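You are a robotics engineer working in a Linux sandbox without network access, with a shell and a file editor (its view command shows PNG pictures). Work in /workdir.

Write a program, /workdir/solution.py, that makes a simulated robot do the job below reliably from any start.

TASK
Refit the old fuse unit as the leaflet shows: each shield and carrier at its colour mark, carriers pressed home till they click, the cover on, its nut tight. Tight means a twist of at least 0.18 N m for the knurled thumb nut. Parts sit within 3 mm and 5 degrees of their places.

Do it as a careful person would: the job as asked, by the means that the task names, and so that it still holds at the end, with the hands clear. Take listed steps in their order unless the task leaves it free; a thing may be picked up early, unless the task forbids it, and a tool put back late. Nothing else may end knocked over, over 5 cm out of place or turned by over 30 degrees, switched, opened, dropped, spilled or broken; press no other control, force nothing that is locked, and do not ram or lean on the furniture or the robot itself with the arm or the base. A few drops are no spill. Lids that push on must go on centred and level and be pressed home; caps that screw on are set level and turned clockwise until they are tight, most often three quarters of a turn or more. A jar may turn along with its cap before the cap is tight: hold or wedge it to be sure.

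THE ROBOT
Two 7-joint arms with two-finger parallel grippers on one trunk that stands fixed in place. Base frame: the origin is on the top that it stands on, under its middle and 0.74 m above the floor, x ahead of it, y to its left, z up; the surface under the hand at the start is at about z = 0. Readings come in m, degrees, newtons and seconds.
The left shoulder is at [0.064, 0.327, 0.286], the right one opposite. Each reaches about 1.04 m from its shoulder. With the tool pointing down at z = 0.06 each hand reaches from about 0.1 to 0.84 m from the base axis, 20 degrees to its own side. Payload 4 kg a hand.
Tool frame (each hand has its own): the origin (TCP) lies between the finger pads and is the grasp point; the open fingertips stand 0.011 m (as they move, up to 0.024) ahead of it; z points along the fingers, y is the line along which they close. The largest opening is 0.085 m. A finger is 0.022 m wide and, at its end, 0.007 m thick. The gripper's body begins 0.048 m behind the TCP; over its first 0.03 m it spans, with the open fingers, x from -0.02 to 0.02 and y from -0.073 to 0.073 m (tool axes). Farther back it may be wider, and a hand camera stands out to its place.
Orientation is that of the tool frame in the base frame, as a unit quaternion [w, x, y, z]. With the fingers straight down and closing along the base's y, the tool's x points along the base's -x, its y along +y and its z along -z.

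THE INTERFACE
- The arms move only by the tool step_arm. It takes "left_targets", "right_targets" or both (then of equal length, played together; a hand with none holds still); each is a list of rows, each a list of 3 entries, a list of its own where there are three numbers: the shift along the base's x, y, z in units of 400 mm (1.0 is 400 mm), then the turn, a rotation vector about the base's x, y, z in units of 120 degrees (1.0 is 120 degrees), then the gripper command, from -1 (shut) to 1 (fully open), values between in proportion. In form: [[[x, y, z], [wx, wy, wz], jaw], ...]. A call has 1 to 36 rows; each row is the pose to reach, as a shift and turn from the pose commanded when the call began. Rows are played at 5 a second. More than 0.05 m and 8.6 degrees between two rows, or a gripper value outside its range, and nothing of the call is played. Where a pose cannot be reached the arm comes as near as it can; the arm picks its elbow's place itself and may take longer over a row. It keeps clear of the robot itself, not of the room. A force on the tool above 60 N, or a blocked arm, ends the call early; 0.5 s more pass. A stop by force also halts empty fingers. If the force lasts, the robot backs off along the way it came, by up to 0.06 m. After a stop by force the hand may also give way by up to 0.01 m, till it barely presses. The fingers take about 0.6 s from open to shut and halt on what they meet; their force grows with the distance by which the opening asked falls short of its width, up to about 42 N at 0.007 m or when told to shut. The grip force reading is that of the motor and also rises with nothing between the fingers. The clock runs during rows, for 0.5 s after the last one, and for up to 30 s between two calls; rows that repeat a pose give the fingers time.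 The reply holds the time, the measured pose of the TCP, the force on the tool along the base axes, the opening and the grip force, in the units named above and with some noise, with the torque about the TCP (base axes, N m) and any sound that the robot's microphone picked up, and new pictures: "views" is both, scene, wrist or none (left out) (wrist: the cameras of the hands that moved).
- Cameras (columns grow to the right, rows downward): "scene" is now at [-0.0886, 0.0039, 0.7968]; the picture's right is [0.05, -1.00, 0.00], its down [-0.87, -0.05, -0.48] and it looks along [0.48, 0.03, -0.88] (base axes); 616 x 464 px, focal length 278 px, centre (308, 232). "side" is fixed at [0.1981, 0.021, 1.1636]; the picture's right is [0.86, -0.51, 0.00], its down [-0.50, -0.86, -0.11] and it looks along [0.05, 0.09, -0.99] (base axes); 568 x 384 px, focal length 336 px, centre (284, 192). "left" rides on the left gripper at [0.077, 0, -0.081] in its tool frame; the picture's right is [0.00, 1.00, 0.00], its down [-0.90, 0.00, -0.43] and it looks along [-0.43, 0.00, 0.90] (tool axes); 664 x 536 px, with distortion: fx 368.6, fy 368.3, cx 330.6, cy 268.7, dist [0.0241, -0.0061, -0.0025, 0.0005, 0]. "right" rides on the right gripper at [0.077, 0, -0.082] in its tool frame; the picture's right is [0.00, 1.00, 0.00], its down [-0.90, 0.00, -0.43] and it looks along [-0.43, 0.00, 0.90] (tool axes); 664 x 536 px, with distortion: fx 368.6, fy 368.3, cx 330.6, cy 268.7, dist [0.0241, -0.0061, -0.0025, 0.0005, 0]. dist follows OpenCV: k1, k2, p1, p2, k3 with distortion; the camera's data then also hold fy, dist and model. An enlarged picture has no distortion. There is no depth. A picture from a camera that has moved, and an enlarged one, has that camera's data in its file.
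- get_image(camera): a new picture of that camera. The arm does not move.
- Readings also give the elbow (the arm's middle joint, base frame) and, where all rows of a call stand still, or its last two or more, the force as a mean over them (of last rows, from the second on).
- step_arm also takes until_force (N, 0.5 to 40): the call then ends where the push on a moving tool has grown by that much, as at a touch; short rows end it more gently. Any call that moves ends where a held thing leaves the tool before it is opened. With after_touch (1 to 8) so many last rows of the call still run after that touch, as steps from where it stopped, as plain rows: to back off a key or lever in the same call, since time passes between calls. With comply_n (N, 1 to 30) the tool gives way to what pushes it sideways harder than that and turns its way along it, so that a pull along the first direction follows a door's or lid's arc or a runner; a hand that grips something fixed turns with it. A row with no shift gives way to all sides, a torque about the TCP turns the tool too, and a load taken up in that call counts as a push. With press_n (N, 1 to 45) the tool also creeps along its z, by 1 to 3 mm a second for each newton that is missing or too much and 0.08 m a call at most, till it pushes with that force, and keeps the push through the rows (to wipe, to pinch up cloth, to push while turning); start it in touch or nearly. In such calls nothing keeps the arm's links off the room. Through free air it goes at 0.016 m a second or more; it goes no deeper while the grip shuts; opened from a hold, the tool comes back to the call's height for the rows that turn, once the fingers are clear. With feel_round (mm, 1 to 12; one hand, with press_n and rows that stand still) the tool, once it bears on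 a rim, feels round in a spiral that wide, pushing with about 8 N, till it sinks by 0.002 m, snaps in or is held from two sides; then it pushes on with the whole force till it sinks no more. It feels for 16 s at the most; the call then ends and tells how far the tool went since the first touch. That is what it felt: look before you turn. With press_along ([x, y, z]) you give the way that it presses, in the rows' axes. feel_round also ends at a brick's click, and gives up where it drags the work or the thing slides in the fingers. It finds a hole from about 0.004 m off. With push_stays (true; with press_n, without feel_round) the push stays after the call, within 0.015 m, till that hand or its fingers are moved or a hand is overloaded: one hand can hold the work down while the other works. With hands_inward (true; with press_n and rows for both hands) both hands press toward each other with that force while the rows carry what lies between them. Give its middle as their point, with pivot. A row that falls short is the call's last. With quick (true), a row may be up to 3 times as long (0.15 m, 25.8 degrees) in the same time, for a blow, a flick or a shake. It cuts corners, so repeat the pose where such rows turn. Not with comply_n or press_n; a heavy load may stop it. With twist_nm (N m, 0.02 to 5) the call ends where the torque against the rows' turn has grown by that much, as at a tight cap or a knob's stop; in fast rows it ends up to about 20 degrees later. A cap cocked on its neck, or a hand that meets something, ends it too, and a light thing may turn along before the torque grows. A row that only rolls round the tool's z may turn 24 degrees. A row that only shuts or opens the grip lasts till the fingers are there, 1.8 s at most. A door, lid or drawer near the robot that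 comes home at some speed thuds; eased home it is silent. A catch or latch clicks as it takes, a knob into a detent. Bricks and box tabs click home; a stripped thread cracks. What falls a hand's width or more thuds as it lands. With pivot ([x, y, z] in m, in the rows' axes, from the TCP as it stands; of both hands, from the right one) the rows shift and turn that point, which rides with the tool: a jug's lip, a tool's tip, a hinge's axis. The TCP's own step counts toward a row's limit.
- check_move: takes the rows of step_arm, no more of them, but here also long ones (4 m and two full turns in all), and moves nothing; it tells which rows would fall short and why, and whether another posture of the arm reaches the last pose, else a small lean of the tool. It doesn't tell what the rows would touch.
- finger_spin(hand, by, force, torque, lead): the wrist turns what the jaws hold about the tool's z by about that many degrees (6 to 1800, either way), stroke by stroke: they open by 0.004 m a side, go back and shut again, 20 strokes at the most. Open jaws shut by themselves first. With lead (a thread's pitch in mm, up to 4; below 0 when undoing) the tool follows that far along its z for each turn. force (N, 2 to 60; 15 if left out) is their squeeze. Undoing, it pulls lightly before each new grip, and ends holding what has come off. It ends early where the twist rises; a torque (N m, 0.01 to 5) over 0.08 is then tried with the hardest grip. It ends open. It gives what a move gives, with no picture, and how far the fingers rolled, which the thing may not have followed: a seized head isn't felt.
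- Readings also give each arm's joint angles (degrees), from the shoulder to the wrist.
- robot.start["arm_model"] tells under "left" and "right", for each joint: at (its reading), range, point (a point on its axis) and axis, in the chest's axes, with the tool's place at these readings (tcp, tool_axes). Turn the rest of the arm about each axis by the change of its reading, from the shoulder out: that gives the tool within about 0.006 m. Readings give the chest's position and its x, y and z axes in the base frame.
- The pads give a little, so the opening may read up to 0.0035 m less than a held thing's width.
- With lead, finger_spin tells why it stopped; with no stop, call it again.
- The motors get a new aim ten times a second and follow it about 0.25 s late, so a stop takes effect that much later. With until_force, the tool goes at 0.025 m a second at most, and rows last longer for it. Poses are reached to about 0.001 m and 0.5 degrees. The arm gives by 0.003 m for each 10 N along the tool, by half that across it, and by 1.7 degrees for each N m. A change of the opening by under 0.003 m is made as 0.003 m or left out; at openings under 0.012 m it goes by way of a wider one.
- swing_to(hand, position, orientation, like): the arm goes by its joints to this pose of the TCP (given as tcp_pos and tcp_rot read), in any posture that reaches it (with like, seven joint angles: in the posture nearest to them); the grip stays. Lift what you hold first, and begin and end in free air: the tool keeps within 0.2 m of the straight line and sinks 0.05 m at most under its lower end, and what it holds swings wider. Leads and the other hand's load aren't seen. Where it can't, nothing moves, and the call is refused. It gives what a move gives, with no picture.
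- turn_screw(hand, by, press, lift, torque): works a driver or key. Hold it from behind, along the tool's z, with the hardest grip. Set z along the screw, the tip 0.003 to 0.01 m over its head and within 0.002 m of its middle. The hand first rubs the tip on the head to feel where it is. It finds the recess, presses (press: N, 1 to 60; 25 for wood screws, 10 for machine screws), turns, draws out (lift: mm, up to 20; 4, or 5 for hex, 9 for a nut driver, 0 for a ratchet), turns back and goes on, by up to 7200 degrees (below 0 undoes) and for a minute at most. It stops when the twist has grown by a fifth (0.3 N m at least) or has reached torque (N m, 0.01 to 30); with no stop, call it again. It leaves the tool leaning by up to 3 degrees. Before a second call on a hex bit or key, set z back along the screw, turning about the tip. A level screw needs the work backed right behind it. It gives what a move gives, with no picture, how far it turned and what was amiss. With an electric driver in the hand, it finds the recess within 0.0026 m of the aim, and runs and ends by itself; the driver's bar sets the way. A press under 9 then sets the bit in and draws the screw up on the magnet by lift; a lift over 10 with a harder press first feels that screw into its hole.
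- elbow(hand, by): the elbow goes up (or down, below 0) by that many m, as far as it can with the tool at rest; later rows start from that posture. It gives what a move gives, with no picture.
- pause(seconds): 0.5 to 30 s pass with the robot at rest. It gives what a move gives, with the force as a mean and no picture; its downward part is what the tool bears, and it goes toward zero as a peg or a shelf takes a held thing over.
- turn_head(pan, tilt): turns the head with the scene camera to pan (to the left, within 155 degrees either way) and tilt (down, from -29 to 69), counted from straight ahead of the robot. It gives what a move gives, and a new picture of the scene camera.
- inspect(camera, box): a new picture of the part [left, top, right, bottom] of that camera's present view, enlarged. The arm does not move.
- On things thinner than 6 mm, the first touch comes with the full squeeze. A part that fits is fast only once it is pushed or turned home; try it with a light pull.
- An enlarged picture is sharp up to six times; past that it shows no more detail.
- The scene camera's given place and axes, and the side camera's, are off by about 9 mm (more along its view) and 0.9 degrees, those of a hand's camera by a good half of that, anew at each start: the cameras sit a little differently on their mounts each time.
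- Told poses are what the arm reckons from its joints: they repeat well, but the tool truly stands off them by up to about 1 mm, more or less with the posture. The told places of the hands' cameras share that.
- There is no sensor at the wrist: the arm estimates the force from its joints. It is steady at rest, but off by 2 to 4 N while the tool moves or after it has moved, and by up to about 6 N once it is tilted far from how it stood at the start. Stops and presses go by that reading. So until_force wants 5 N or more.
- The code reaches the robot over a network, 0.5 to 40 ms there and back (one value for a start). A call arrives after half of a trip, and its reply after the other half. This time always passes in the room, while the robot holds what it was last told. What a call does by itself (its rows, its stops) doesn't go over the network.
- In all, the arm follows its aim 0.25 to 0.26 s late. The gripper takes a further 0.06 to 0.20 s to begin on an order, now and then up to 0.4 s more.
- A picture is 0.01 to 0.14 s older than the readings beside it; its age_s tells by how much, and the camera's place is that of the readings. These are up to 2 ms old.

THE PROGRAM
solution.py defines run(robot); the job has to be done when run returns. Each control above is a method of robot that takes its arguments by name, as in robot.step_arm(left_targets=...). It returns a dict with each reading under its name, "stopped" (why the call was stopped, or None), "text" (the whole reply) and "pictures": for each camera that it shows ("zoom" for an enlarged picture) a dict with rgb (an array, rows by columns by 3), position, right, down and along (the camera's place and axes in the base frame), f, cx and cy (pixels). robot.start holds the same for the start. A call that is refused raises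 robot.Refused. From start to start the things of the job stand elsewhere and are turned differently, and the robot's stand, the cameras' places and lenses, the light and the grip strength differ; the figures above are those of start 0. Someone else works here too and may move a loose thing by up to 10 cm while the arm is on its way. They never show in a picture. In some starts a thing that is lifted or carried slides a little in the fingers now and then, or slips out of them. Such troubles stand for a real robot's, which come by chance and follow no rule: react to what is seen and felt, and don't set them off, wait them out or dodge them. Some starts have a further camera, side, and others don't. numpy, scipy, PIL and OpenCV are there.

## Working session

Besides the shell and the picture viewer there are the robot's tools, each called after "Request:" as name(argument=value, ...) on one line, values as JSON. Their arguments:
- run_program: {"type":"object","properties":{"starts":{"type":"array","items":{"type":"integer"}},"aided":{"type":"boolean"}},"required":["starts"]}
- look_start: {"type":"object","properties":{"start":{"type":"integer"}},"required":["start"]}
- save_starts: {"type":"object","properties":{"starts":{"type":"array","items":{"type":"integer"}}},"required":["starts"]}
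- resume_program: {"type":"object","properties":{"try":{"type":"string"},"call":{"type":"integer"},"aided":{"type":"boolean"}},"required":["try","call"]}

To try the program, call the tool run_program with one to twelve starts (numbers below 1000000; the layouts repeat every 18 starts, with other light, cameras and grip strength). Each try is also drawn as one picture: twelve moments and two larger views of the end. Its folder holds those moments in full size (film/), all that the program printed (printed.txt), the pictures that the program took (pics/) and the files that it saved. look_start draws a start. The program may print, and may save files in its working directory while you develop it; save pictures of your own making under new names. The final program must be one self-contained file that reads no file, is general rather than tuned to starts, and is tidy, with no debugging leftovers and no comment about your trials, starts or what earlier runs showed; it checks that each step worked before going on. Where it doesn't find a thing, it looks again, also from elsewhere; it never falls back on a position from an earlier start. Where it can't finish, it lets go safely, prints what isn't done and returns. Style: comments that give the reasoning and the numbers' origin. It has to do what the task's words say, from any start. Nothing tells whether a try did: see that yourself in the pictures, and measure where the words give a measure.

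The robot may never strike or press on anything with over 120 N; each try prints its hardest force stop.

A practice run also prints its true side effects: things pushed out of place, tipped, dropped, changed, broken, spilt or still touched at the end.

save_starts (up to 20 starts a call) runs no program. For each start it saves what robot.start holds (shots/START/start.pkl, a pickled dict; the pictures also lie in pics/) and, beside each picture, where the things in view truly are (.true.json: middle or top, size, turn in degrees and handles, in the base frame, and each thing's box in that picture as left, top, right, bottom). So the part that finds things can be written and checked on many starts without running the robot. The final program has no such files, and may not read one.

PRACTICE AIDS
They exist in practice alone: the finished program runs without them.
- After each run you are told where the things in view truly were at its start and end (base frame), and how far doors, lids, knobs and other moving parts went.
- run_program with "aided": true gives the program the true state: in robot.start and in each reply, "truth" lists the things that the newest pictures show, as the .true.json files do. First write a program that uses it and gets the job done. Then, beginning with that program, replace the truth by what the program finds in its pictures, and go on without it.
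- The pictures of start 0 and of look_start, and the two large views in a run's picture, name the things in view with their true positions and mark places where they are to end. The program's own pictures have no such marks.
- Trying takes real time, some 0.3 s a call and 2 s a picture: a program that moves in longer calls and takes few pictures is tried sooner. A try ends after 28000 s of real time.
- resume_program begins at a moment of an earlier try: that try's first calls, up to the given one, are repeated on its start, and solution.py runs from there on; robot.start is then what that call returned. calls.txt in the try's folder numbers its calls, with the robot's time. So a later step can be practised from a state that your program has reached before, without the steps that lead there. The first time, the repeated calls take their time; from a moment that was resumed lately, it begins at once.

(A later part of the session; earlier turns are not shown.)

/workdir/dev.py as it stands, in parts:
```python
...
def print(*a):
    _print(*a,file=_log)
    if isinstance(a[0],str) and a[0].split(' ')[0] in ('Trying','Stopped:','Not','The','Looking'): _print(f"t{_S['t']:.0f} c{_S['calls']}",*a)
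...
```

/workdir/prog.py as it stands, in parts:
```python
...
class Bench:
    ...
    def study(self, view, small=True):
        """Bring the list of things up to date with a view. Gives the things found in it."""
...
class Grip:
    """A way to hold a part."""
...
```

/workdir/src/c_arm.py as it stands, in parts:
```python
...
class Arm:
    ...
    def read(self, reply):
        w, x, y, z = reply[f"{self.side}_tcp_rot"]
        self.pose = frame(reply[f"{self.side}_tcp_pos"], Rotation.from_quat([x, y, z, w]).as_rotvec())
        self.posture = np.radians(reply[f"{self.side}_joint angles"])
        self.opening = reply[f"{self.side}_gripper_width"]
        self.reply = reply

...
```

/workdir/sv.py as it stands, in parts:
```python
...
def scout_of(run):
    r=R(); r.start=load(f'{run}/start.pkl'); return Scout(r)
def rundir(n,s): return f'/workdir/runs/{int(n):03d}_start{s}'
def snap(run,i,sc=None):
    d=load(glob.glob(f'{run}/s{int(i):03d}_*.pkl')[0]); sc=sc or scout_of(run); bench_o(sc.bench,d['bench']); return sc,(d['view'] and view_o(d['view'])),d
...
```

```bash
cd /workdir && cat src/h_scout.py src/i_job.py; cat dev.py snap.py build.py
```

```text
# ---------------------------------------------------------------------------- looking round

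HEAD_TILT = 62       # degrees; this shows the table from the mast's foot to the leaflet
ZOOM = 3             # gives the head camera about a pixel to the millimetre
PARTS = [*itertools.product((SHIELD, CARRIER), MARK_TINTS), (COVER, ""), (NUT, "")]


class Scout:
    """Moves the arms through free air, and looks round with the head and both hands."""

    def __init__(self, robot):
        self.robot = robot
        self.arms = [Arm(robot, side) for side in ("left", "right")]
        self.bench = Bench(self.arms)
        self.planner = Planner(self.bench)
        self.head_correction = None

    def go(self, arm, goal):
        """Take an arm to a posture by a clear way."""
        if np.abs(arm.posture - goal).max() < 3 * DEG:
            return
        solids = self.bench.obstacles(arm, self.planner.other(arm).posture, but=arm.load) + [CLUTTER]
        route = arm.route(arm.posture, goal, arm.balls(), solids)
        if route is None:
            raise Setback(f"no clear way for the {arm.side} arm")
        for posture in route:
            arm.swing(posture)

    def park(self, arms):
        for arm in arms:
            self.go(arm, self.planner.parked[arm])

    def travel(self, arm, postures):
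        """Take an arm to the nearest of these postures, with the other arm out of its way."""
        postures = np.atleast_2d(postures)
        self.park([self.planner.other(arm)])
        self.go(arm, postures[np.argmin(effort(arm.posture, postures))])

    def head_view(self):
        return View(self.robot.get_image(camera="scene")["pictures"]["scene"], self.head_correction)

    def glance(self):
        """Bring the large things up to date, since someone may have moved them into the arms' way."""
        view = self.head_view()
        self.bench.follow_leaflet(view)
        self.bench.study(view, small=False)
        return view

    def zoom(self, corner, opposite):
        window = np.rint([*corner, *opposite]).astype(int).tolist()
        return View(self.robot.inspect(camera="scene", box=window)["pictures"]["zoom"], self.head_correction)

    def outline(self):
        """Find the unit, the table and the leaflet roughly, in the head camera's whole picture."""
        bench = self.bench
        for pan in (0, 15, -15):
            self.robot.turn_head(pan=pan, tilt=HEAD_TILT)
            view = self.head_view()
            bench.unit = sight_unit(view)
            if bench.unit is not None:
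                bench.outline_table(view)
                bench.follow_leaflet(view)
                if bench.leaflet is not None:
                    return view
        raise Setback("the unit or its leaflet is not in view")

    def calibrate_hand(self, arm):
        """Look at the unit from three sides to find where a hand's camera truly sits. Gives the views."""
        bench, sightings = self.bench, []
        # Views from opposite sides tell an offset of the camera from one of the unit, views from
        # different heights tell it from a lean, and views of both ends give the camera's roll.
        stations = [self.planner.viewpoint(arm, carried(bench.unit, (along, 0, 0)), distance, yaw * DEG)
                    for along, distance, yaw in ((-0.08, 0.19, 90), (0, 0.29, 0), (0.08, 0.19, -90), (0, 0.29, 180))]
        stations = [postures for postures in stations if len(postures)]
        while stations and len(sightings) < 3:
            nearest = np.argmin([effort(arm.posture, postures).min() for postures in stations])
            try:
                self.travel(arm, stations.pop(nearest))
                view = arm.look()
                sightings.append((view, locate_unit(view, bench.unit)))
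            except Setback as reason:
                print(f"Looking from elsewhere: {reason}")
        if len(sightings) < 2:
            raise Setback(f"the {arm.side} camera cannot be calibrated")
        arm.correction, bench.unit = calibrate(sightings, bench.unit)
        for view, _ in sightings:
            view.pose = view.told @ arm.correction
        return [view for view, _ in sightings]

    def prepare(self):
        """Calibrate the three cameras on the unit and find the parts. Gives the ways' colours."""
        bench = self.bench
        self.park(self.arms)
        whole = self.outline()
        pixels = whole.pixels(CASE.at(bench.unit).corners)
        close = self.zoom(np.maximum(pixels.min(0) - 10, 0), np.minimum(pixels.max(0) + 10, whole.size))
        seen = locate_unit(close, bench.unit)
        views = [view for arm in self.arms for view in self.calibrate_hand(arm)]
        # The hands have now told where the unit truly is; all that the head saw is off alike.
        error = bench.unit @ inverse(seen)
        self.head_correction = inverse(whole.told) @ error @ whole.told
        whole.pose = error @ whole.told
        bench.outline_table(whole)
        bench.leaflet = error @ bench.leaflet
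        self.search(PARTS)
        return bench.read_marks(views)

    def survey(self):
        """Go over the table with the head camera, in overlapping enlarged tiles."""
        bench = self.bench
        self.park(self.arms)
        bench.bare[:] = False
        whole = self.glance()
        size = np.array(whole.size)
        tile = size / ZOOM
        pixels = np.clip(whole.pixels(bench.cells[bench.table & bench.within_reach()]), 0, size)
        first, last = pixels.min(0), np.maximum(pixels.max(0) - tile, pixels.min(0))
        # They overlap by a fifth, so that a part on a border is whole in one of them.
        counts = 1 + np.ceil((last - first) / (0.8 * tile)).astype(int)
        for corner in itertools.product(*map(np.linspace, first, last, counts)):
            bench.study(self.zoom(corner, np.minimum(corner + tile, size)))

    def peek(self, target):
        """Look at a place with whichever hand gets a clear view of it soonest."""
        fixtures, options = self.bench.fixtures(), []
        for arm, yaw, lean in itertools.product(self.arms, range(0, 360, 45), (0, -25, 25)):
            postures = self.planner.viewpoint(arm, target, 0.33, yaw * DEG, lean * DEG)
            if len(postures):
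                eye = (arm.chain.forward(postures[0])[0][0] @ arm.mount)[:3, 3]
                around = target + 0.05 * np.column_stack([circle(8), np.zeros(8)])
                hidden = np.any([solid.hides(eye, around) for solid in fixtures], 0).mean()
                cost = self.planner.delay(arm, postures).min() + 12 * hidden + abs(lean) / 15
                options.append((cost, arm, postures))
        for _, arm, postures in sorted(options, key=lambda option: option[0])[:4]:
            try:
                self.travel(arm, postures)
            except Setback as reason:
                print(f"Looking from elsewhere: {reason}")
            else:
                self.bench.study(arm.look())
                return

    def search(self, wanted):
        """Survey the table; then, while any of these parts is missing, peek where the head can't see."""
        self.survey()
        unseen = self.bench.unseen()
        for _ in range(12):
            unseen &= self.bench.unseen()
            if all(self.bench.known(*part) for part in wanted) or not unseen.any():
                return
            # The most promising place has much unseen table round it, and lies before the robot, near the unit.
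            spans = np.linalg.norm(self.bench.cells - self.bench.unit[:3, 3], axis=2)
            likely = np.exp(-(spans / 0.55) ** 4 - ((self.bench.cells[..., 0] - 0.3) / 0.3) ** 6)
            promise = cv2.GaussianBlur(unseen * likely, (0, 0), 4) * unseen
            target = self.bench.cells.reshape(-1, 3)[np.argmax(promise)]
            unseen &= np.linalg.norm(self.bench.cells - target, axis=2) > 0.06
            self.peek(target)

    def find(self, kind, colour, near=None):
        """A part's best sighting. If there is none, look near where it was, then everywhere."""
        if near is not None and not self.bench.known(kind, colour):
            self.peek(near)
        if not self.bench.known(kind, colour):
            self.search([(kind, colour)])
        if not self.bench.known(kind, colour):
            raise Setback(f"the {colour} {kind.name} is nowhere to be seen")
        return self.bench.known(kind, colour)


# ---------------------------------------------------------------------------- the job

TOUCH = 8            # newtons; ends a guarded move, and is well over the force reading's 2 to 4 N of error
# How far over its seat a part may be when it has found its way in. Where it has missed, a
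# shield stands 4 mm high, a carrier 18, the cover 10 and the nut 8. A carrier that has found
# its slots bears 6 mm high until it is pressed, and the nut has 5.4 mm of thread to go.
ENTERED = {SHIELD: 1.8 * MM, CARRIER: 10 * MM, COVER: 2.5 * MM, NUT: 6.9 * MM}
THREAD_PITCH = 0.8   # millimetres
TIGHTENING = 0.25    # N m; the job asks for 0.18


class Job(Scout):
    """Takes the parts, one by one, to their seats."""

    def seat(self, kind, colour):
        way = WAYS[self.colours.index(colour)] * MM if colour else 0
        return self.bench.unit @ frame((way, 0, kind.seat_height))

    def approach(self, kind, colour):
        """Bring a hand over a part, and see it there with that hand. Gives the part and its move."""
        seat = self.seat(kind, colour)
        thing = self.find(kind, colour)
        move = self.planner.next_move(thing, seat)
        for _ in range(4):
            arm, before = move.arm, thing
            self.travel(arm, move.pick)
            # The part may have been moved in the meantime, so only what is seen now counts.
            self.bench.forget(before)
            seen = self.bench.study(arm.look())
            thing = self.find(kind, colour, near=before.place)
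            move = self.planner.next_move(thing, seat)
            if thing in seen and move.arm is arm and np.linalg.norm(thing.place - before.place) < 25 * MM:
                self.travel(arm, move.pick)
                return thing, move
        raise Setback(f"the {thing} is not seen in the same place twice")

    def take(self, thing, move):
        """Come down round a part, grip it and lift it."""
        arm, tool = move.arm, thing.pose @ inverse(move.grip.pose)
        arm.set_fingers(move.opening)
        arm.line(raised(tool, RISE))
        arm.line(tool, until_force=TOUCH)
        if apart(arm.pose, tool)[0] > 2.5 * MM:
            raise Setback(f"the fingers met something by the {thing}")
        arm.set_fingers(0)
        if abs(arm.opening - move.grip.width) > 3 * MM:
            raise Setback(f"the fingers did not close on the {thing}")
        self.bench.forget(thing)
        arm.load, arm.grip = thing, replace(move.grip, pose=move.grip.pose)
        arm.shift(RISE * UP)

    def measure_load(self, arm, view):
        """Find how the load now sits in the fingers; it may have slid along the pads."""
        held = fit_load(view, arm.load.kind, arm.pose, arm.grip.pose, arm.opening)
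        if held is None:
            raise Setback(f"the {arm.load} cannot be made out in the fingers")
        arm.grip.pose = held

    def lower(self, arm, goal):
        """Lower the load until it bears or is 1 mm past its goal. Gives how high over the goal it is."""
        tool = goal @ inverse(arm.grip.pose)
        # The arm sticks and slips by some tenths of a millimetre; a halt on the way takes that out.
        arm.line(raised(tool, 25 * MM), until_force=TOUCH)
        if arm.pose[2, 3] - tool[2, 3] < 27 * MM:
            arm.line(raised(tool, -1 * MM), until_force=TOUCH, stride=5 * MM)
        return arm.pose[2, 3] - tool[2, 3]

    def let_go(self, arm):
        thing = arm.load
        thing.pose, arm.load = arm.pose @ arm.grip.pose, None
        self.bench.things.append(thing)
        arm.set_fingers(arm.grip.width + 8 * MM)
        arm.shift(RISE * UP)

    def stand_down(self, arm, goal):
        """Stand the load on a free spot."""
        self.measure_load(arm, arm.look())
        if self.lower(arm, goal) > 4 * MM:
            raise Setback(f"the spot for the {arm.load} is not free")
        self.let_go(arm)

    def enter(self, arm, goal):
        """Bring the load into its seat, by sight and then by feel. Gives the seat as it was seen."""
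        kind = arm.load.kind
        for _ in range(3):
            view = arm.look()
            self.measure_load(arm, view)
            unit = self.bench.unit if kind in (COVER, NUT) else self.bench.measure_unit(view)
            seat = unit @ inverse(self.bench.unit) @ goal
            gap = self.lower(arm, seat)
            if ENTERED[kind] < gap < 22 * MM:
                arm.rows(np.zeros((6, 6)), press_n=TOUCH, feel_round=3)
                gap = (arm.pose @ arm.grip.pose)[2, 3] - seat[2, 3]
            if gap < ENTERED[kind]:
                return seat
            arm.shift((RISE - gap) * UP)
        raise Setback(f"the {arm.load} does not go in")

    def press_home(self, arm):
        """Press a carrier until it clicks. Push fits take up to 45 N."""
        for force in (30, 45, 45):
            arm.rows(np.zeros((10, 6)), press_n=force)
            if arm.reply.get("heard"):
                return
        raise Setback(f"the {arm.load} does not click")

    def screw_down(self, arm):
        """Spin the nut down its thread and tighten it."""
        nut, arm.load = arm.load, None
        for _ in range(5):
            arm.call(self.robot.finger_spin, hand=arm.side, by=1080, torque=TIGHTENING, lead=THREAD_PITCH)
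            if "rose to the torque" in arm.reply["text"]:
                break
        else:
            raise Setback("the nut does not come tight")
        arm.set_fingers(0)
        arm.shift((0, 0, 0), (0, 0, -20 * DEG))
        arm.load = nut

    def advance(self, kind, colour):
        """Move a part on by one step: to its seat if it can go there, else to a free spot."""
        thing, move = self.approach(kind, colour)
        arm = move.arm
        self.take(thing, move)
        self.travel(arm, move.drop)
        if not move.final:
            self.stand_down(arm, move.goal)
            return
        seat = self.enter(arm, move.goal)
        if kind is CARRIER:
            self.press_home(arm)
        if kind is NUT:
            self.screw_down(arm)
        self.let_go(arm)
        self.check(arm, thing, seat)

    def check(self, arm, thing, seat):
        """Make sure by sight that a part stayed in its seat when the hand left it."""
        pose, share = fit_thing(arm.look(), thing.kind, seat, spread_of((2, 2, 0.3), (0.3, 0.3, 2)), self.bench.screens())
        distance, angle = apart(pose, seat)
        if share < 0.4 or distance > 2 * MM or angle > 3 * DEG:
            raise Setback(f"the {thing} is not in its seat")
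        thing.pose, thing.seated = pose, True

    def recover(self):
        """After a setback: get the hands empty, open and off the table."""
        for arm in self.arms:
            if arm.load and arm.opening < arm.grip.width - 5 * MM:
                arm.load = None
            if arm.load:
                arm.shift(-0.2 * UP, until_force=TOUCH)
                self.let_go(arm)
            lowest = (balls_at(arm.balls(), arm.pose[None])[0] @ [0, 0, 1, -1]).min()
            if lowest < 0.11:
                arm.set_fingers(max(arm.opening, 0.03) + 8 * MM)
                arm.shift((0.11 - lowest) * UP)

    def fitted(self, kind, colour):
        return any((thing.kind, thing.colour, thing.seated) == (kind, colour, True) for thing in self.bench.things)

    def fit_all(self, kind):
        """Fit all parts of a kind. A part that gives trouble waits until the others have had their turn."""
        setbacks = {colour: 0 for each, colour in PARTS if each is kind}
        steps = 0
        while left := [colour for colour in setbacks if not self.fitted(kind, colour)]:
            colour = min(left, key=setbacks.get)
            steps += 1
            if setbacks[colour] > 3 or steps > 40:
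                raise Setback(f"gave up on the {colour} {kind.name}")
            try:
                self.advance(kind, colour)
            except Setback as reason:
                print(f"Trying again: {reason}")
                setbacks[colour] += 1
                self.recover()

    def do(self):
        self.colours = self.prepare()
        self.work()

    def work(self):
        for kind in (SHIELD, CARRIER, COVER, NUT):
            self.fit_all(kind)


def run(robot):
    job = Job(robot)
    try:
        job.do()
    except Setback as reason:
        print(f"Stopped: {reason}")
    left = [f"{colour} {kind.name}".strip() for kind, colour in PARTS if not job.fitted(kind, colour)]
    print("Not done: " + ", ".join(left) if left else "The fuse unit is refitted.")
# ---- dev only: logging
np.set_printoptions(precision=1,suppress=True,linewidth=220)
_S=dict(n=0,calls=0,t=0,truth=None)
def _save(tag,bench,view=None,**kw):
    _S['n']+=1
    _pk.dump(dict(tag=tag,bench=bench_d(bench),view=view and view_d(view),calls=_S['calls'],t=_S['t'],truth=_S['truth'],**kw),open(f"s{_S['n']:03d}_{tag}.pkl",'wb'))
    return f"[s{_S['n']} c{_S['calls']} t{_S['t']:.0f}]"
def _wrap(cls,name):
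    def deco(f):
        old=getattr(cls,name); setattr(cls,name,lambda *a,**k: f(old,*a,**k))
    return deco
class _Robot:
    def __init__(s,r): s.r=r; s.start=r.start; s.Refused=r.Refused
    def __getattr__(s,n):
        def f(**k):
            _S['calls']+=1; rep=getattr(s.r,n)(**k); _S['t']=rep.get('time_s',_S['t'])
            if rep.get('truth'): _S['truth']=rep['truth']
            if rep.get('heard'): print('   heard',rep['heard'],n,'c',_S['calls'])
            if rep.get('stopped'): print('   stopped:',rep['stopped'],n,'c',_S['calls'])
            return rep
        return f
def _lie(t):
    z=t.pose[2,:3]; i=np.argmax(np.abs(z)); return 'SEF'[i] if i<2 or z[2]>0 else 'O'
def _short(t): return f"{t.colour[:3]}.{t.kind.name[:2]}{_lie(t)}({t.place[0]*1e3:.0f},{t.place[1]*1e3:.0f},{t.place[2]*1e3:.0f}|{t.match:.2f})"
@_wrap(Bench,'study')
def _(old,b,view,*a,**k):
    tag=_save('study',b,view,k=k); t0=_tm.process_time(); f=old(b,view,*a,**k)
    print(tag,'study',f'{_tm.process_time()-t0:.1f}s',' '.join(map(_short,f))); return f
_locate=locate_unit
def locate_unit(view,near):
    _save('locate',_S['bench'],view); return _locate(view,near)
@_wrap(Scout,'calibrate_hand')
def _(old,s,arm):
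    v=old(s,arm); print('calib',arm.side,len(v),arm.correction[:3,3]*1e3,rotation_vector(arm.correction)/DEG*10,'unit',s.bench.unit[:3,3]*1e3,round(rotation_vector(s.bench.unit)[2]/DEG,2),'t',_S['t']); return v
@_wrap(Scout,'__init__')
def _(old,s,robot):
    old(s,robot); _S['bench']=s.bench; _S['scout']=s
    _pk.dump({k:(v if k!='pictures' else {c:{**p,'rgb':p['rgb'][:4,:4]} for c,p in v.items()}) for k,v in robot.start.items()},open('start.pkl','wb'))
@_wrap(Scout,'peek')
def _(old,s,target):
    print('peek',target*1e3); return old(s,target)
_log=open('log.txt','w',buffering=1); _print=print
def print(*a):
    _print(*a,file=_log)
    if isinstance(a[0],str) and a[0].split(' ')[0] in ('Trying','Stopped:','Not','The','Looking'): _print(f"t{_S['t']:.0f} c{_S['calls']}",*a)
def _d6(P): return f"{P[:3,3]*1e3} {rotation_vector(P)/DEG}"
@_wrap(Job,'advance')
def _(old,j,kind,colour):
    print(_save('advance',j.bench,colours=j.colours,head=j.head_correction),'=== advance',colour,kind.name); return old(j,kind,colour)
@_wrap(Planner,'next_move')
def _(old,p,thing,seat,*a,**k):
    t0=_tm.process_time()
    try: m=old(p,thing,seat,*a,**k)
    except Setback: print(_save('noplan',p.bench,thing=_thing_d(thing),seat=seat),'NO PLAN',_short(thing),f'{_tm.process_time()-t0:.0f}s'); raise
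    print('   plan',_short(thing),m.arm.side,'FINAL' if m.final else f'stage {m.goal[:3,3]*1e3}',f'lean {m.grip.lean/DEG:.0f} w{m.grip.width*1e3:.0f} o{m.opening*1e3:.0f} {_tm.process_time()-t0:.1f}s'); return m
@_wrap(Job,'measure_load')
def _(old,j,arm,view):
    tag=_save('load',j.bench,view); g=arm.grip.pose.copy(); r=old(j,arm,view)
    print(tag,'  load',arm.load,'shift',(arm.grip.pose[:3,3]-g[:3,3])*1e3,rotation_vector(arm.grip.pose@inverse(g))/DEG,'share',r and round(r,2),'w',arm.opening); return r
@_wrap(Bench,'measure_unit')
def _(old,b,view):
    P=old(b,view); print('   unit',_d6(inverse(b.unit)@P)); return P
@_wrap(Job,'lower')
def _(old,j,arm,goal):
    g=old(j,arm,goal); print('   lower gap',round(g*1e3,1),'off',_d6(inverse(goal)@arm.pose@arm.grip.pose),'F',arm.force,'t',_S['t']); return g
@_wrap(Job,'let_go')
def _(old,j,arm):
    print('   let go',arm.side,(inverse(j.bench.unit)@arm.pose@arm.grip.pose)[:3,3]*1e3,'F',arm.force); return old(j,arm)
@_wrap(Job,'check')
def _(old,j,arm,thing,seat):
    look=arm.look
    def l(): v=look(); print(_save('check',j.bench,v,thing=_thing_d(thing),seat=seat),'  check'); return v
    arm.look=l
    try: old(j,arm,thing,seat); print('   seated',_d6(inverse(seat)@thing.pose))
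    finally: del arm.look
@_wrap(Arm,'call')
def _(old,arm,control,**k):
    old(arm,control,**k)
    if 'press_n' in k or 'by' in k: print('   call',{a:b for a,b in k.items() if 'targets' not in a},arm.pose[:3,3]*1e3,arm.force,[l[:90] for l in arm.reply['text'].split('\n') if not l.startswith(('left_','right_','time_s','chest','head','left joints','right joints','truth'))])
_run=run
def run(robot):
    import traceback
    t0=_tm.time()
    try: _run(_Robot(robot))
    except Exception: _print(traceback.format_exc()[-900:])
    _print('real',round(_tm.time()-t0),'cpu',round(_tm.process_time()))
# ---- dev only: snapshots of the program's state
import pickle as _pk, time as _tm
_KINDS={k.name:k for k in (SHIELD,CARRIER,COVER,NUT,HOLDER)}
def _thing_d(t): return (t.kind.name,t.colour,t.pose.copy(),t.match,t.grain,t.seated)
def _thing_o(d): return Thing(_KINDS[d[0]],*d[1:])
def bench_d(b):
    return dict(unit=b.unit,leaflet=b.leaflet,things=[_thing_d(t) for t in b.things],table=np.packbits(b.table),bare=np.packbits(b.bare),
      arms=[dict(pose=a.pose,posture=a.posture,opening=a.opening,asked_opening=a.asked_opening,correction=a.correction,mount=a.mount,
                 load=a.load and _thing_d(a.load),grip=a.grip and dict(a.grip.__dict__),extra={k:getattr(a,k) for k in ('unit',) if hasattr(a,k)}) for a in b.arms])
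def bench_o(b,d):
    b.unit,b.leaflet,b.things=d['unit'],d['leaflet'],[_thing_o(t) for t in d['things']]
    for k in ('table','bare'): setattr(b,k,np.unpackbits(d[k])[:b.bare.size].reshape(b.bare.shape)>0)
    for a,x in zip(b.arms,d['arms']):
        a.__dict__.update({k:v for k,v in x.items() if k not in('load','grip','extra')}); a.__dict__.update(x['extra'])
        a.load=x['load'] and _thing_o(x['load']); a.grip=x['grip'] and Grip(**x['grip'])
def view_d(v): return dict(png=cv2.imencode('.png',np.clip(np.rint(v.image),0,255).astype(np.uint8),[cv2.IMWRITE_PNG_COMPRESSION,1])[1],told=v.told,pose=v.pose,lens=v.lens)
def view_o(d):
    v=View.__new__(View); v.image=cv2.imdecode(d['png'],1).astype(np.float32); v.told,v.pose,v.lens=d['told'],d['pose'],d['lens']; v.size=v.image.shape[1::-1]; return v
import glob,sys
# usage: build.py [dev.py]  -> solution.py (modules, then optional dev overrides)
src=''.join(open(f).read() for f in sorted(glob.glob('/workdir/src/*.py')))
open('/workdir/prog.py','w').write(src)
open('/workdir/solution.py','w').write(src+''.join('\n\n'+open(f).read() for f in sys.argv[1:]))
```

```bash
cd /workdir && export OMP_NUM_THREADS=1 OPENBLAS_NUM_THREADS=1 && cat ev.py dv.py ed.py | head -120
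```

```text
# replay the study snapshots of runs in order, carrying the bench along
from sv import *
def replay(run,verbose=False):
    sc=scout_of(run); things=None; T={}
    for f in sorted(glob.glob(f'{run}/s*_study.pkl')):
        i=int(os.path.basename(f)[1:4]); _,v,d=snap(run,i,sc)
        if things is not None: sc.bench.things=things
        t0=time.time(); fd=sc.bench.study(v,**d.get('k',{})); things=sc.bench.things
        if verbose: print(i,f'{time.time()-t0:.1f}s',' '.join(map(short,fd)))
    print(run[-11:],'missing',[c+k.name for k,c in PARTS if not sc.bench.known(k,c)],'n',len(things),' '.join(short(t) for t in things if t.match<0.6 or t is not sc.bench.known(t.kind,t.colour)))
if __name__=='__main__':
    for s in sys.argv[2:]: replay(rundir(sys.argv[1],s),len(sys.argv)==3)
# offline helpers
import pickle,json,glob,numpy as np,cv2,subprocess,time,sys
subprocess.run(['python3','-c',"import glob;open('/workdir/prog.py','w').write(''.join(open(f).read() for f in sorted(glob.glob('/workdir/src/*.py'))))"])
from prog import *
np.set_printoptions(precision=2,suppress=True,linewidth=200)
def load(p): return pickle.load(open(p,'rb'))
def shot(s): return load(f'/workdir/shots/{s}/start.pkl')
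PAL=np.array([(0,0,0),(90,140,140),(50,80,80),(255,255,255),(255,200,255),(230,150,70),(90,50,20),(255,0,0),(255,255,0),(0,200,0),(0,0,255)],np.uint8)
def bgr(v): return np.clip(v.image,0,255).astype(np.uint8)[:,:,::-1].copy()
def cls(c): return PAL[c][:,:,::-1].copy()
def sheet(ims,cols,out='v/a.png',sc=1):
    H=max(i.shape[0] for i in ims); W=max(i.shape[1] for i in ims)
    T=np.zeros((H*((len(ims)+cols-1)//cols),W*cols,3),np.uint8)
    for k,i in enumerate(ims): T[k//cols*H:k//cols*H+i.shape[0],k%cols*W:k%cols*W+i.shape[1]]=i
    if sc!=1: T=cv2.resize(T,None,fx=sc,fy=sc,interpolation=cv2.INTER_AREA if sc<1 else cv2.INTER_CUBIC)
    cv2.imwrite(out,T)
def truth(s):
    th={}
    for f in sorted(glob.glob(f'/workdir/shots/{s%18}/pics/*.true.json')+glob.glob(f'/workdir/shots/{s%18+18}/pics/*.true.json')):
        for t in json.load(open(f))['things']: th.setdefault((t['name'],tuple(np.round(t['centre'],3))),t)
    return list(th.values())
def truth(s):
    th={}
    for f in sorted(glob.glob(f'/workdir/shots/{s}/pics/*.true.json')):
        for t in json.load(open(f))['things']: th.setdefault((t['name'],tuple(np.round(t['centre'],3))),t)
    return list(th.values())
def sub(path,*pairs):
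    path='/workdir/'+path; s=open(path).read()
    for a,b in zip(pairs[::2],pairs[1::2]):
        assert s.count(a)>=1,(path,a)
        s=s.replace(a,b)
    open(path,'w').write(s)
def between(path,a,b,new):
    path='/workdir/'+path; s=open(path).read(); i=s.index(a); k=s.index(b,i) if b else len(s)
    open(path,'w').write(s[:i]+new+s[k:])
```

```bash
cd /workdir && export OMP_NUM_THREADS=1 OPENBLAS_NUM_THREADS=1 && python3 - <<'E'
from ed import *
s=open('snap.py').read()
s=s.replace("t.match,t.grain,t.seated)","t.match,t.grain,t.seated,t.shades)").replace("Grip(**x['grip'])","Grip(**{'flaw':0,**x['grip']})")
open('snap.py','w').write(s)
E
cat sv.py cv.py; (timeout 500 python3 ev.py 10 0 5 7 > /tmp/a.txt 2>&1 &  timeout 500 python3 ev.py 11 0 3 > /tmp/b.txt 2>&1; wait); cat /tmp/a.txt /tmp/b.txt
```

```text
# offline: load snapshots
from dv import *
exec(open('/workdir/snap.py').read())
import os
class R: Refused=KeyError
def scout_of(run):
    r=R(); r.start=load(f'{run}/start.pkl'); return Scout(r)
def rundir(n,s): return f'/workdir/runs/{int(n):03d}_start{s}'
def snap(run,i,sc=None):
    d=load(glob.glob(f'{run}/s{int(i):03d}_*.pkl')[0]); sc=sc or scout_of(run); bench_o(sc.bench,d['bench']); return sc,(d['view'] and view_o(d['view'])),d
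def lie(t):
    z=t.pose[2,:3]; i=np.argmax(np.abs(z)); return 'SEF'[i] if i<2 or z[2]>0 else 'O'
def short(t): return f"{t.colour[:1]+t.colour[-1:]}.{t.kind.name[:2]}{lie(t)}({t.place[0]*1e3:.0f},{t.place[1]*1e3:.0f},{t.place[2]*1e3:.0f}|{t.match:.2f})"
def wire(im,v,solids,col=(255,0,255),k=1):
    for s in solids:
        c=s.corners; n=len(c)//2
        if (((c-v.eye)@v.pose[:3,2])<0.01).any(): continue
        p=np.rint(((v.pixels(c)+.5)*k-.5)*8).astype(int)
        for i in range(n):
            for a,b in ((i,(i+1)%n),(n+i,n+(i+1)%n))+(((i,n+i),) if n==4 else ()): cv2.line(im,tuple(map(int,p[a])),tuple(map(int,p[b])),col,1,cv2.LINE_AA,3)
def show(sc,v,things):
    im=bgr(v)
    for t in things: wire(im,v,t.solids())
    return im
if __name__=='__main__':
    run=rundir(sys.argv[1],sys.argv[2]); ims=[]
    for i in sys.argv[3:]:
        sc,v,d=snap(run,i); c=sc.bench.cleaned(v); f=sc.bench.study(v,**d.get('k',{})); print(i,' '.join(map(short,f))); ims+=[show(sc,v,f),cls(c)]
    sheet(ims,4 if len(ims)>2 else 2,sc=0.7 if len(ims)>2 else 1)
# crops round a place: cv.py run:start:snap:x:y ...
from sv import *
ims=[]
for a in sys.argv[1:]:
    n,s,i,x,y=a.split(':'); sc,v,d=snap(rundir(n,s),i); c=sc.bench.cleaned(v); f=sc.bench.study(v,**d.get('k',{}))
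    p=np.array([int(x),int(y),15])*MM; u=v.pixels(p); r=0.06/v.grain(p); k=150/r
    M=np.float32([[k,0,150-k*u[0]],[0,k,150-k*u[1]]]); im=cv2.warpAffine(bgr(v),M,(300,300),flags=cv2.INTER_CUBIC); w=cv2.warpAffine(cls(c),M,(300,300),flags=cv2.INTER_NEAREST)
    class V: eye=v.eye; pose=v.pose; pixels=staticmethod(lambda q:v.pixels(q)*k+M[:,2])
    for t in f: wire(w,V,t.solids())
    print(a,[short(t) for t in f if np.linalg.norm(t.place-p)<.06]); ims+=[im,w]
sheet(ims,4)
/010_start0 missing [] n 15 
/010_start5 missing [] n 15 
/010_start7 missing [] n 15 
/011_start0 missing ['greyshield'] n 16 we.caF(313,8,63|0.54) we.caS(264,6,61|0.36)
/011_start3 missing ['whiteshield', 'greyshield', 'greenshield', 'blueshield', 'yellowshield'] n 13 we.caF(260,156,63|0.36) rd.caF(279,139,81|0.50) we.caF(311,182,63|0.43) we.caF(286,1,81|0.39) we.caF(246,-1,69|0.35)
```

```bash
cd /workdir && export OMP_NUM_THREADS=1 OPENBLAS_NUM_THREADS=1 && python3 cv.py 10:5:10:79:92 10:5:20:264:-558; python3 - <<'E'
from sv import *
for s in (0,3):
    run=rundir(11,s); sc=scout_of(run)
    for f in sorted(glob.glob(f'{run}/s*_study.pkl'))[10:]:
        i=int(os.path.basename(f)[1:4]); _,v,d=snap(run,i,sc)
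        fd=sc.bench.study(v,**d.get('k',{}))
        if fd: print(s,i,' '.join(map(short,fd)))
E
```

```text
10:5:10:79:92 ['gy.shF(79,92,6|0.76)']
10:5:20:264:-558 ['.hoF(304,-557,10|0.34)', 'gn.caF(263,-556,34|0.79)', 'gy.caF(262,-610,34|0.53)']
0 22 rd.shF(326,444,6|1.00) gy.shF(299,580,6|0.91)
0 26 .coF(508,413,20|0.49) rd.shF(326,444,6|1.00) gn.shF(371,305,6|0.90) yw.shF(288,314,6|0.99)
0 30 gn.shF(371,304,6|0.97) be.shF(221,323,6|0.99) yw.shF(288,313,6|0.94)
0 34 be.shF(222,325,6|0.97) we.shF(136,266,6|0.79) yw.shF(288,314,6|0.98)
0 38 yw.shF(289,314,6|0.99)
0 40 we.shF(136,266,6|0.96)
0 41 we.shF(136,265,6|0.89) yw.shF(382,295,6|1.00)
0 42 .hoF(381,-266,10|0.74) .coF(509,414,19|0.80)
0 43 .coF(509,413,18|0.87) we.caF(129,256,31|0.40) yw.shF(382,295,6|0.89)
0 44 we.shF(136,266,6|0.81)
0 45 .hoF(380,-268,10|0.45) .coF(509,414,18|0.62) we.caF(129,256,31|0.43) yw.caF(418,-212,34|0.89) yw.shF(382,295,6|0.92)
0 46 .hoF(380,-268,10|0.32) rd.caS(105,-60,11|0.84) we.shF(136,266,6|0.83) gy.caS(127,-191,11|0.85)
0 47 .hoF(380,-268,9|0.82) gn.caF(340,-270,34|0.80) be.caF(424,-318,34|0.73) we.caF(421,-265,34|0.87) yw.caF(418,-212,34|0.87)
0 48 .hoF(381,-268,9|0.58) rd.caS(105,-60,11|0.79) gn.caF(340,-270,33|0.79) gy.caS(127,-191,11|0.82)
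0 50 .nuF(196,-419,8|0.74)
0 51 .coF(507,411,19|0.84) yw.shF(382,294,6|0.90)
0 52 .hoF(380,-268,9|0.65) gn.caF(338,-270,34|0.83) be.caF(424,-319,34|0.78) we.caF(420,-266,34|1.00) yw.caF(418,-213,34|1.00)
0 54 .nuF(197,-419,7|0.67)
0 55 .coF(506,412,20|0.78)
0 57 we.caF(353,213,63|0.40) yw.shF(382,295,6|0.98)
0 61 .hoF(382,-267,9|0.74) .coF(508,414,20|0.80)
0 62 .coF(508,413,19|0.87) we.caF(129,256,31|0.40)
0 63 we.shF(136,266,6|0.81)
0 64 .hoF(380,-268,9|0.45) .coF(508,413,19|0.62) we.caF(129,256,31|0.43) yw.caF(418,-212,34|0.90)
0 65 .hoF(381,-268,9|0.32) rd.caS(105,-60,11|0.84) we.shF(136,266,6|0.83) gy.caS(127,-191,11|0.87)
0 66 .hoF(381,-268,9|0.82) gn.caF(340,-270,33|0.80) be.caF(424,-318,33|0.75) we.caF(421,-265,33|0.87) yw.caF(419,-212,33|0.88)
0 67 .hoF(381,-268,9|0.58) rd.caS(105,-60,11|0.77) gn.caF(340,-270,33|0.79) gy.caS(127,-191,11|0.81)
0 69 .nuF(196,-419,7|0.66)
0 70 .coF(507,411,19|0.65)
0 71 .hoF(379,-267,9|0.54) gn.caF(338,-270,33|0.83) be.caF(423,-319,33|0.70) we.caF(420,-265,33|0.95) yw.caF(417,-212,33|0.99)
0 73 .nuF(196,-420,7|0.68)
0 74 .coF(506,412,20|0.72)
0 76 .hoF(382,-267,9|0.75) .coF(509,414,20|0.79)
0 77 .coF(508,413,19|0.87) we.caF(128,256,31|0.38)
0 78 we.shF(136,266,6|0.79)
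0 79 .hoF(381,-268,9|0.45) .coF(508,413,19|0.63) we.caF(129,256,31|0.41) yw.caF(419,-212,33|0.88)
0 80 .hoF(381,-268,9|0.32) rd.caS(105,-60,11|0.84) we.shF(136,266,6|0.83) gy.caS(127,-191,11|0.86)
0 81 .hoF(381,-268,8|0.83) gn.caF(340,-270,33|0.79) be.caF(425,-318,33|0.71) we.caF(422,-266,33|0.88) yw.caF(419,-213,33|0.88)
0 82 .hoF(381,-268,8|0.58) rd.caS(105,-60,11|0.79) gn.caF(341,-270,32|0.78) gy.caS(127,-191,11|0.80)
0 84 .nuF(196,-420,8|0.68)
0 85 .coF(507,411,20|0.84)
0 86 .hoF(380,-267,9|0.70) gn.caF(338,-270,33|0.81) be.caF(423,-318,33|0.79) we.caF(420,-265,33|1.00) yw.caF(418,-212,33|1.00)
0 88 .nuF(196,-419,7|0.62)
0 89 .coF(506,412,20|0.80)
3 18 gy.shF(165,383,6|0.42)
3 19 rd.shF(347,417,6|1.00) yw.shF(321,347,6|1.00)
3 20 .hoF(376,-241,10|0.76) gn.caF(337,-252,34|0.75) be.caF(430,-281,34|0.77) we.caF(416,-230,34|0.93) gy.caS(167,-397,11|0.57) yw.caF(402,-179,34|0.93) .nuF(303,-442,7|0.73)
3 21 gy.caS(167,-396,11|0.61) .nuF(301,-441,7|0.76)
3 22 .hoF(375,-240,10|0.34) be.caF(429,-281,34|0.81) we.caF(415,-229,34|0.51)
3 24 we.shF(77,231,6|0.93)
3 27 we.shF(142,139,6|0.90)
3 31 .hoF(379,-239,10|0.63) .coF(483,357,20|0.79)
3 32 .coF(483,355,19|0.76) rd.shF(344,419,6|1.00) gn.shF(427,155,6|1.00) be.shF(227,329,6|1.00) yw.shF(319,349,6|1.00)
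3 33 rd.shF(344,419,6|1.00) gn.shF(427,155,6|0.85) be.shF(227,329,6|1.00) yw.shF(319,349,6|0.96)
3 34 .hoF(378,-240,10|0.72) .coF(483,356,19|0.69) rd.caF(333,408,31|0.50) gn.caF(339,-251,34|0.81) gn.shF(427,155,6|1.00) be.shF(227,329,6|1.00) be.caF(432,-280,34|0.73) we.caF(417,-229,34|0.84) yw.caF(404,-178,34|0.87) yw.shF(319,349,6|1.00)
3 35 .hoF(378,-240,10|0.75) rd.caF(332,409,31|0.43) rd.caS(215,-288,11|0.37) gn.caF(339,-251,34|0.84) gn.shF(427,155,6|0.87) be.shF(227,329,6|1.00) we.caF(418,-229,34|0.60) yw.caF(404,-178,34|0.80) yw.shF(319,349,6|0.96)
3 36 .hoF(378,-240,9|0.75) rd.caS(215,-288,11|0.94) gn.caF(339,-251,34|0.78) be.caF(432,-280,34|0.75) we.caF(418,-230,34|0.84) yw.caF(404,-178,34|0.88) .nuF(303,-441,7|0.68)
3 37 .hoF(379,-240,9|0.79) rd.caS(215,-288,11|0.95) gn.caF(339,-251,33|0.84) we.caF(418,-230,33|0.59) yw.caF(404,-178,33|0.75) .nuF(303,-441,7|0.69)
3 38 be.shF(229,328,6|0.97) gy.shF(163,384,6|0.94) yw.shF(321,346,6|0.99)
3 39 be.shF(229,328,6|0.88) gy.shF(163,384,6|0.98)
3 42 gy.shF(339,581,6|0.77)
3 46 rd.shF(347,417,6|0.97) yw.shF(321,347,6|0.87)
3 50 gn.shF(428,154,6|0.99)
3 54 be.shF(227,329,6|0.97) yw.shF(320,348,6|1.00)
3 58 yw.shF(322,347,6|0.98)
3 62 .hoF(378,-242,10|0.67) gn.caF(338,-252,34|0.77) be.caF(431,-283,34|0.71) we.caF(418,-231,34|0.92) yw.caF(404,-180,34|1.00)
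3 66 .hoF(380,-239,10|0.71) .coF(484,357,19|0.77)
3 67 .coF(483,355,18|0.77)
3 69 .hoF(378,-241,10|0.80) .coF(484,356,18|0.70) gn.caF(339,-251,34|0.80) be.caF(432,-280,34|0.74) yw.caF(404,-178,34|0.89)
3 70 .hoF(378,-240,10|0.82) rd.caS(215,-288,11|0.35) gn.caF(339,-251,34|0.77) yw.caF(404,-178,34|0.78)
3 71 .hoF(378,-240,9|0.84) rd.caS(215,-288,11|0.94) gn.caF(339,-251,33|0.78) be.caF(432,-281,33|0.75) yw.caF(404,-178,33|0.87) .nuF(303,-441,7|0.68)
3 72 .hoF(379,-240,9|0.85) rd.caS(215,-288,11|0.89) gn.caF(339,-251,33|0.80) yw.caF(404,-178,33|0.75) .nuF(303,-441,7|0.67)
3 74 rd.caS(213,-286,11|0.51) gy.caS(167,-395,11|0.65) .nuF(301,-441,7|0.74)
3 75 .coF(484,353,19|0.66)
3 78 rd.caS(212,-286,11|0.83) .nuF(301,-441,7|0.72)
3 79 .coF(483,351,20|0.44)
3 80 .hoF(375,-240,9|0.35) be.caF(429,-281,33|0.80)
3 82 .hoF(379,-239,9|0.23) rd.caS(214,-288,11|0.94) gn.caF(339,-250,33|0.58)
3 85 .hoF(376,-238,10|0.32) rd.caF(420,-460,31|0.90) .nuF(302,-442,7|0.77)
3 90 .hoF(377,-241,10|0.80) gn.caF(337,-252,34|0.73) gy.caS(168,-396,11|0.42) yw.caF(403,-178,34|0.99)
3 94 .hoF(376,-241,10|0.85) be.caF(430,-281,34|0.76) yw.caF(402,-179,35|0.61)
3 98 .hoF(376,-242,10|0.78) yw.caF(402,-179,34|0.87)
3 102 .hoF(379,-239,10|0.95) .coF(484,357,19|0.79)
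3 103 .coF(483,355,19|0.77)
3 105 .hoF(378,-240,10|0.99) .coF(483,356,18|0.69)
3 106 .hoF(378,-241,10|0.97)
3 107 .hoF(378,-241,9|0.99) .nuF(303,-441,7|0.68)
3 108 .hoF(378,-241,9|0.98) .nuF(303,-441,7|0.68)
3 110 gy.caS(167,-395,11|0.65) .nuF(302,-441,7|0.73)
3 111 .coF(484,352,20|0.65)
3 114 .nuF(301,-441,7|0.74)
3 115 .coF(484,352,20|0.44)
3 116 .hoF(374,-240,9|0.47)
3 118 .hoF(380,-239,9|0.97) .coF(484,357,19|0.78)
3 119 .coF(483,355,19|0.76)
3 121 .hoF(378,-241,9|0.99) .coF(483,356,19|0.69)
3 122 .hoF(379,-241,8|0.97)
3 123 .hoF(379,-241,8|0.99) .nuF(303,-441,7|0.66)
3 124 .hoF(379,-241,8|0.98) .nuF(303,-441,7|0.68)
3 126 gy.caS(167,-395,11|0.66) .nuF(302,-441,7|0.71)
3 127 .coF(484,353,20|0.65)
3 130 .hoF(376,-236,8|0.13) .nuF(301,-441,7|0.71)
3 131 .coF(484,352,20|0.45)
3 132 .hoF(378,-239,8|0.38)
3 134 .hoF(380,-240,8|0.95) .coF(483,357,20|0.78)
3 135 .coF(483,355,19|0.77)
3 137 .hoF(379,-241,8|0.99) .coF(483,356,19|0.70)
3 138 .hoF(379,-241,7|0.97)
3 139 .hoF(379,-241,7|0.99) .nuF(303,-441,7|0.69)
3 140 .hoF(379,-241,7|0.98) .nuF(303,-441,7|0.67)
3 142 gy.caS(167,-396,11|0.64) .nuF(302,-441,7|0.71)
3 143 .coF(484,353,20|0.65)
3 146 .nuF(301,-441,7|0.70)
3 147 .coF(484,352,20|0.44)
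3 148 .hoF(379,-238,7|0.40)
```

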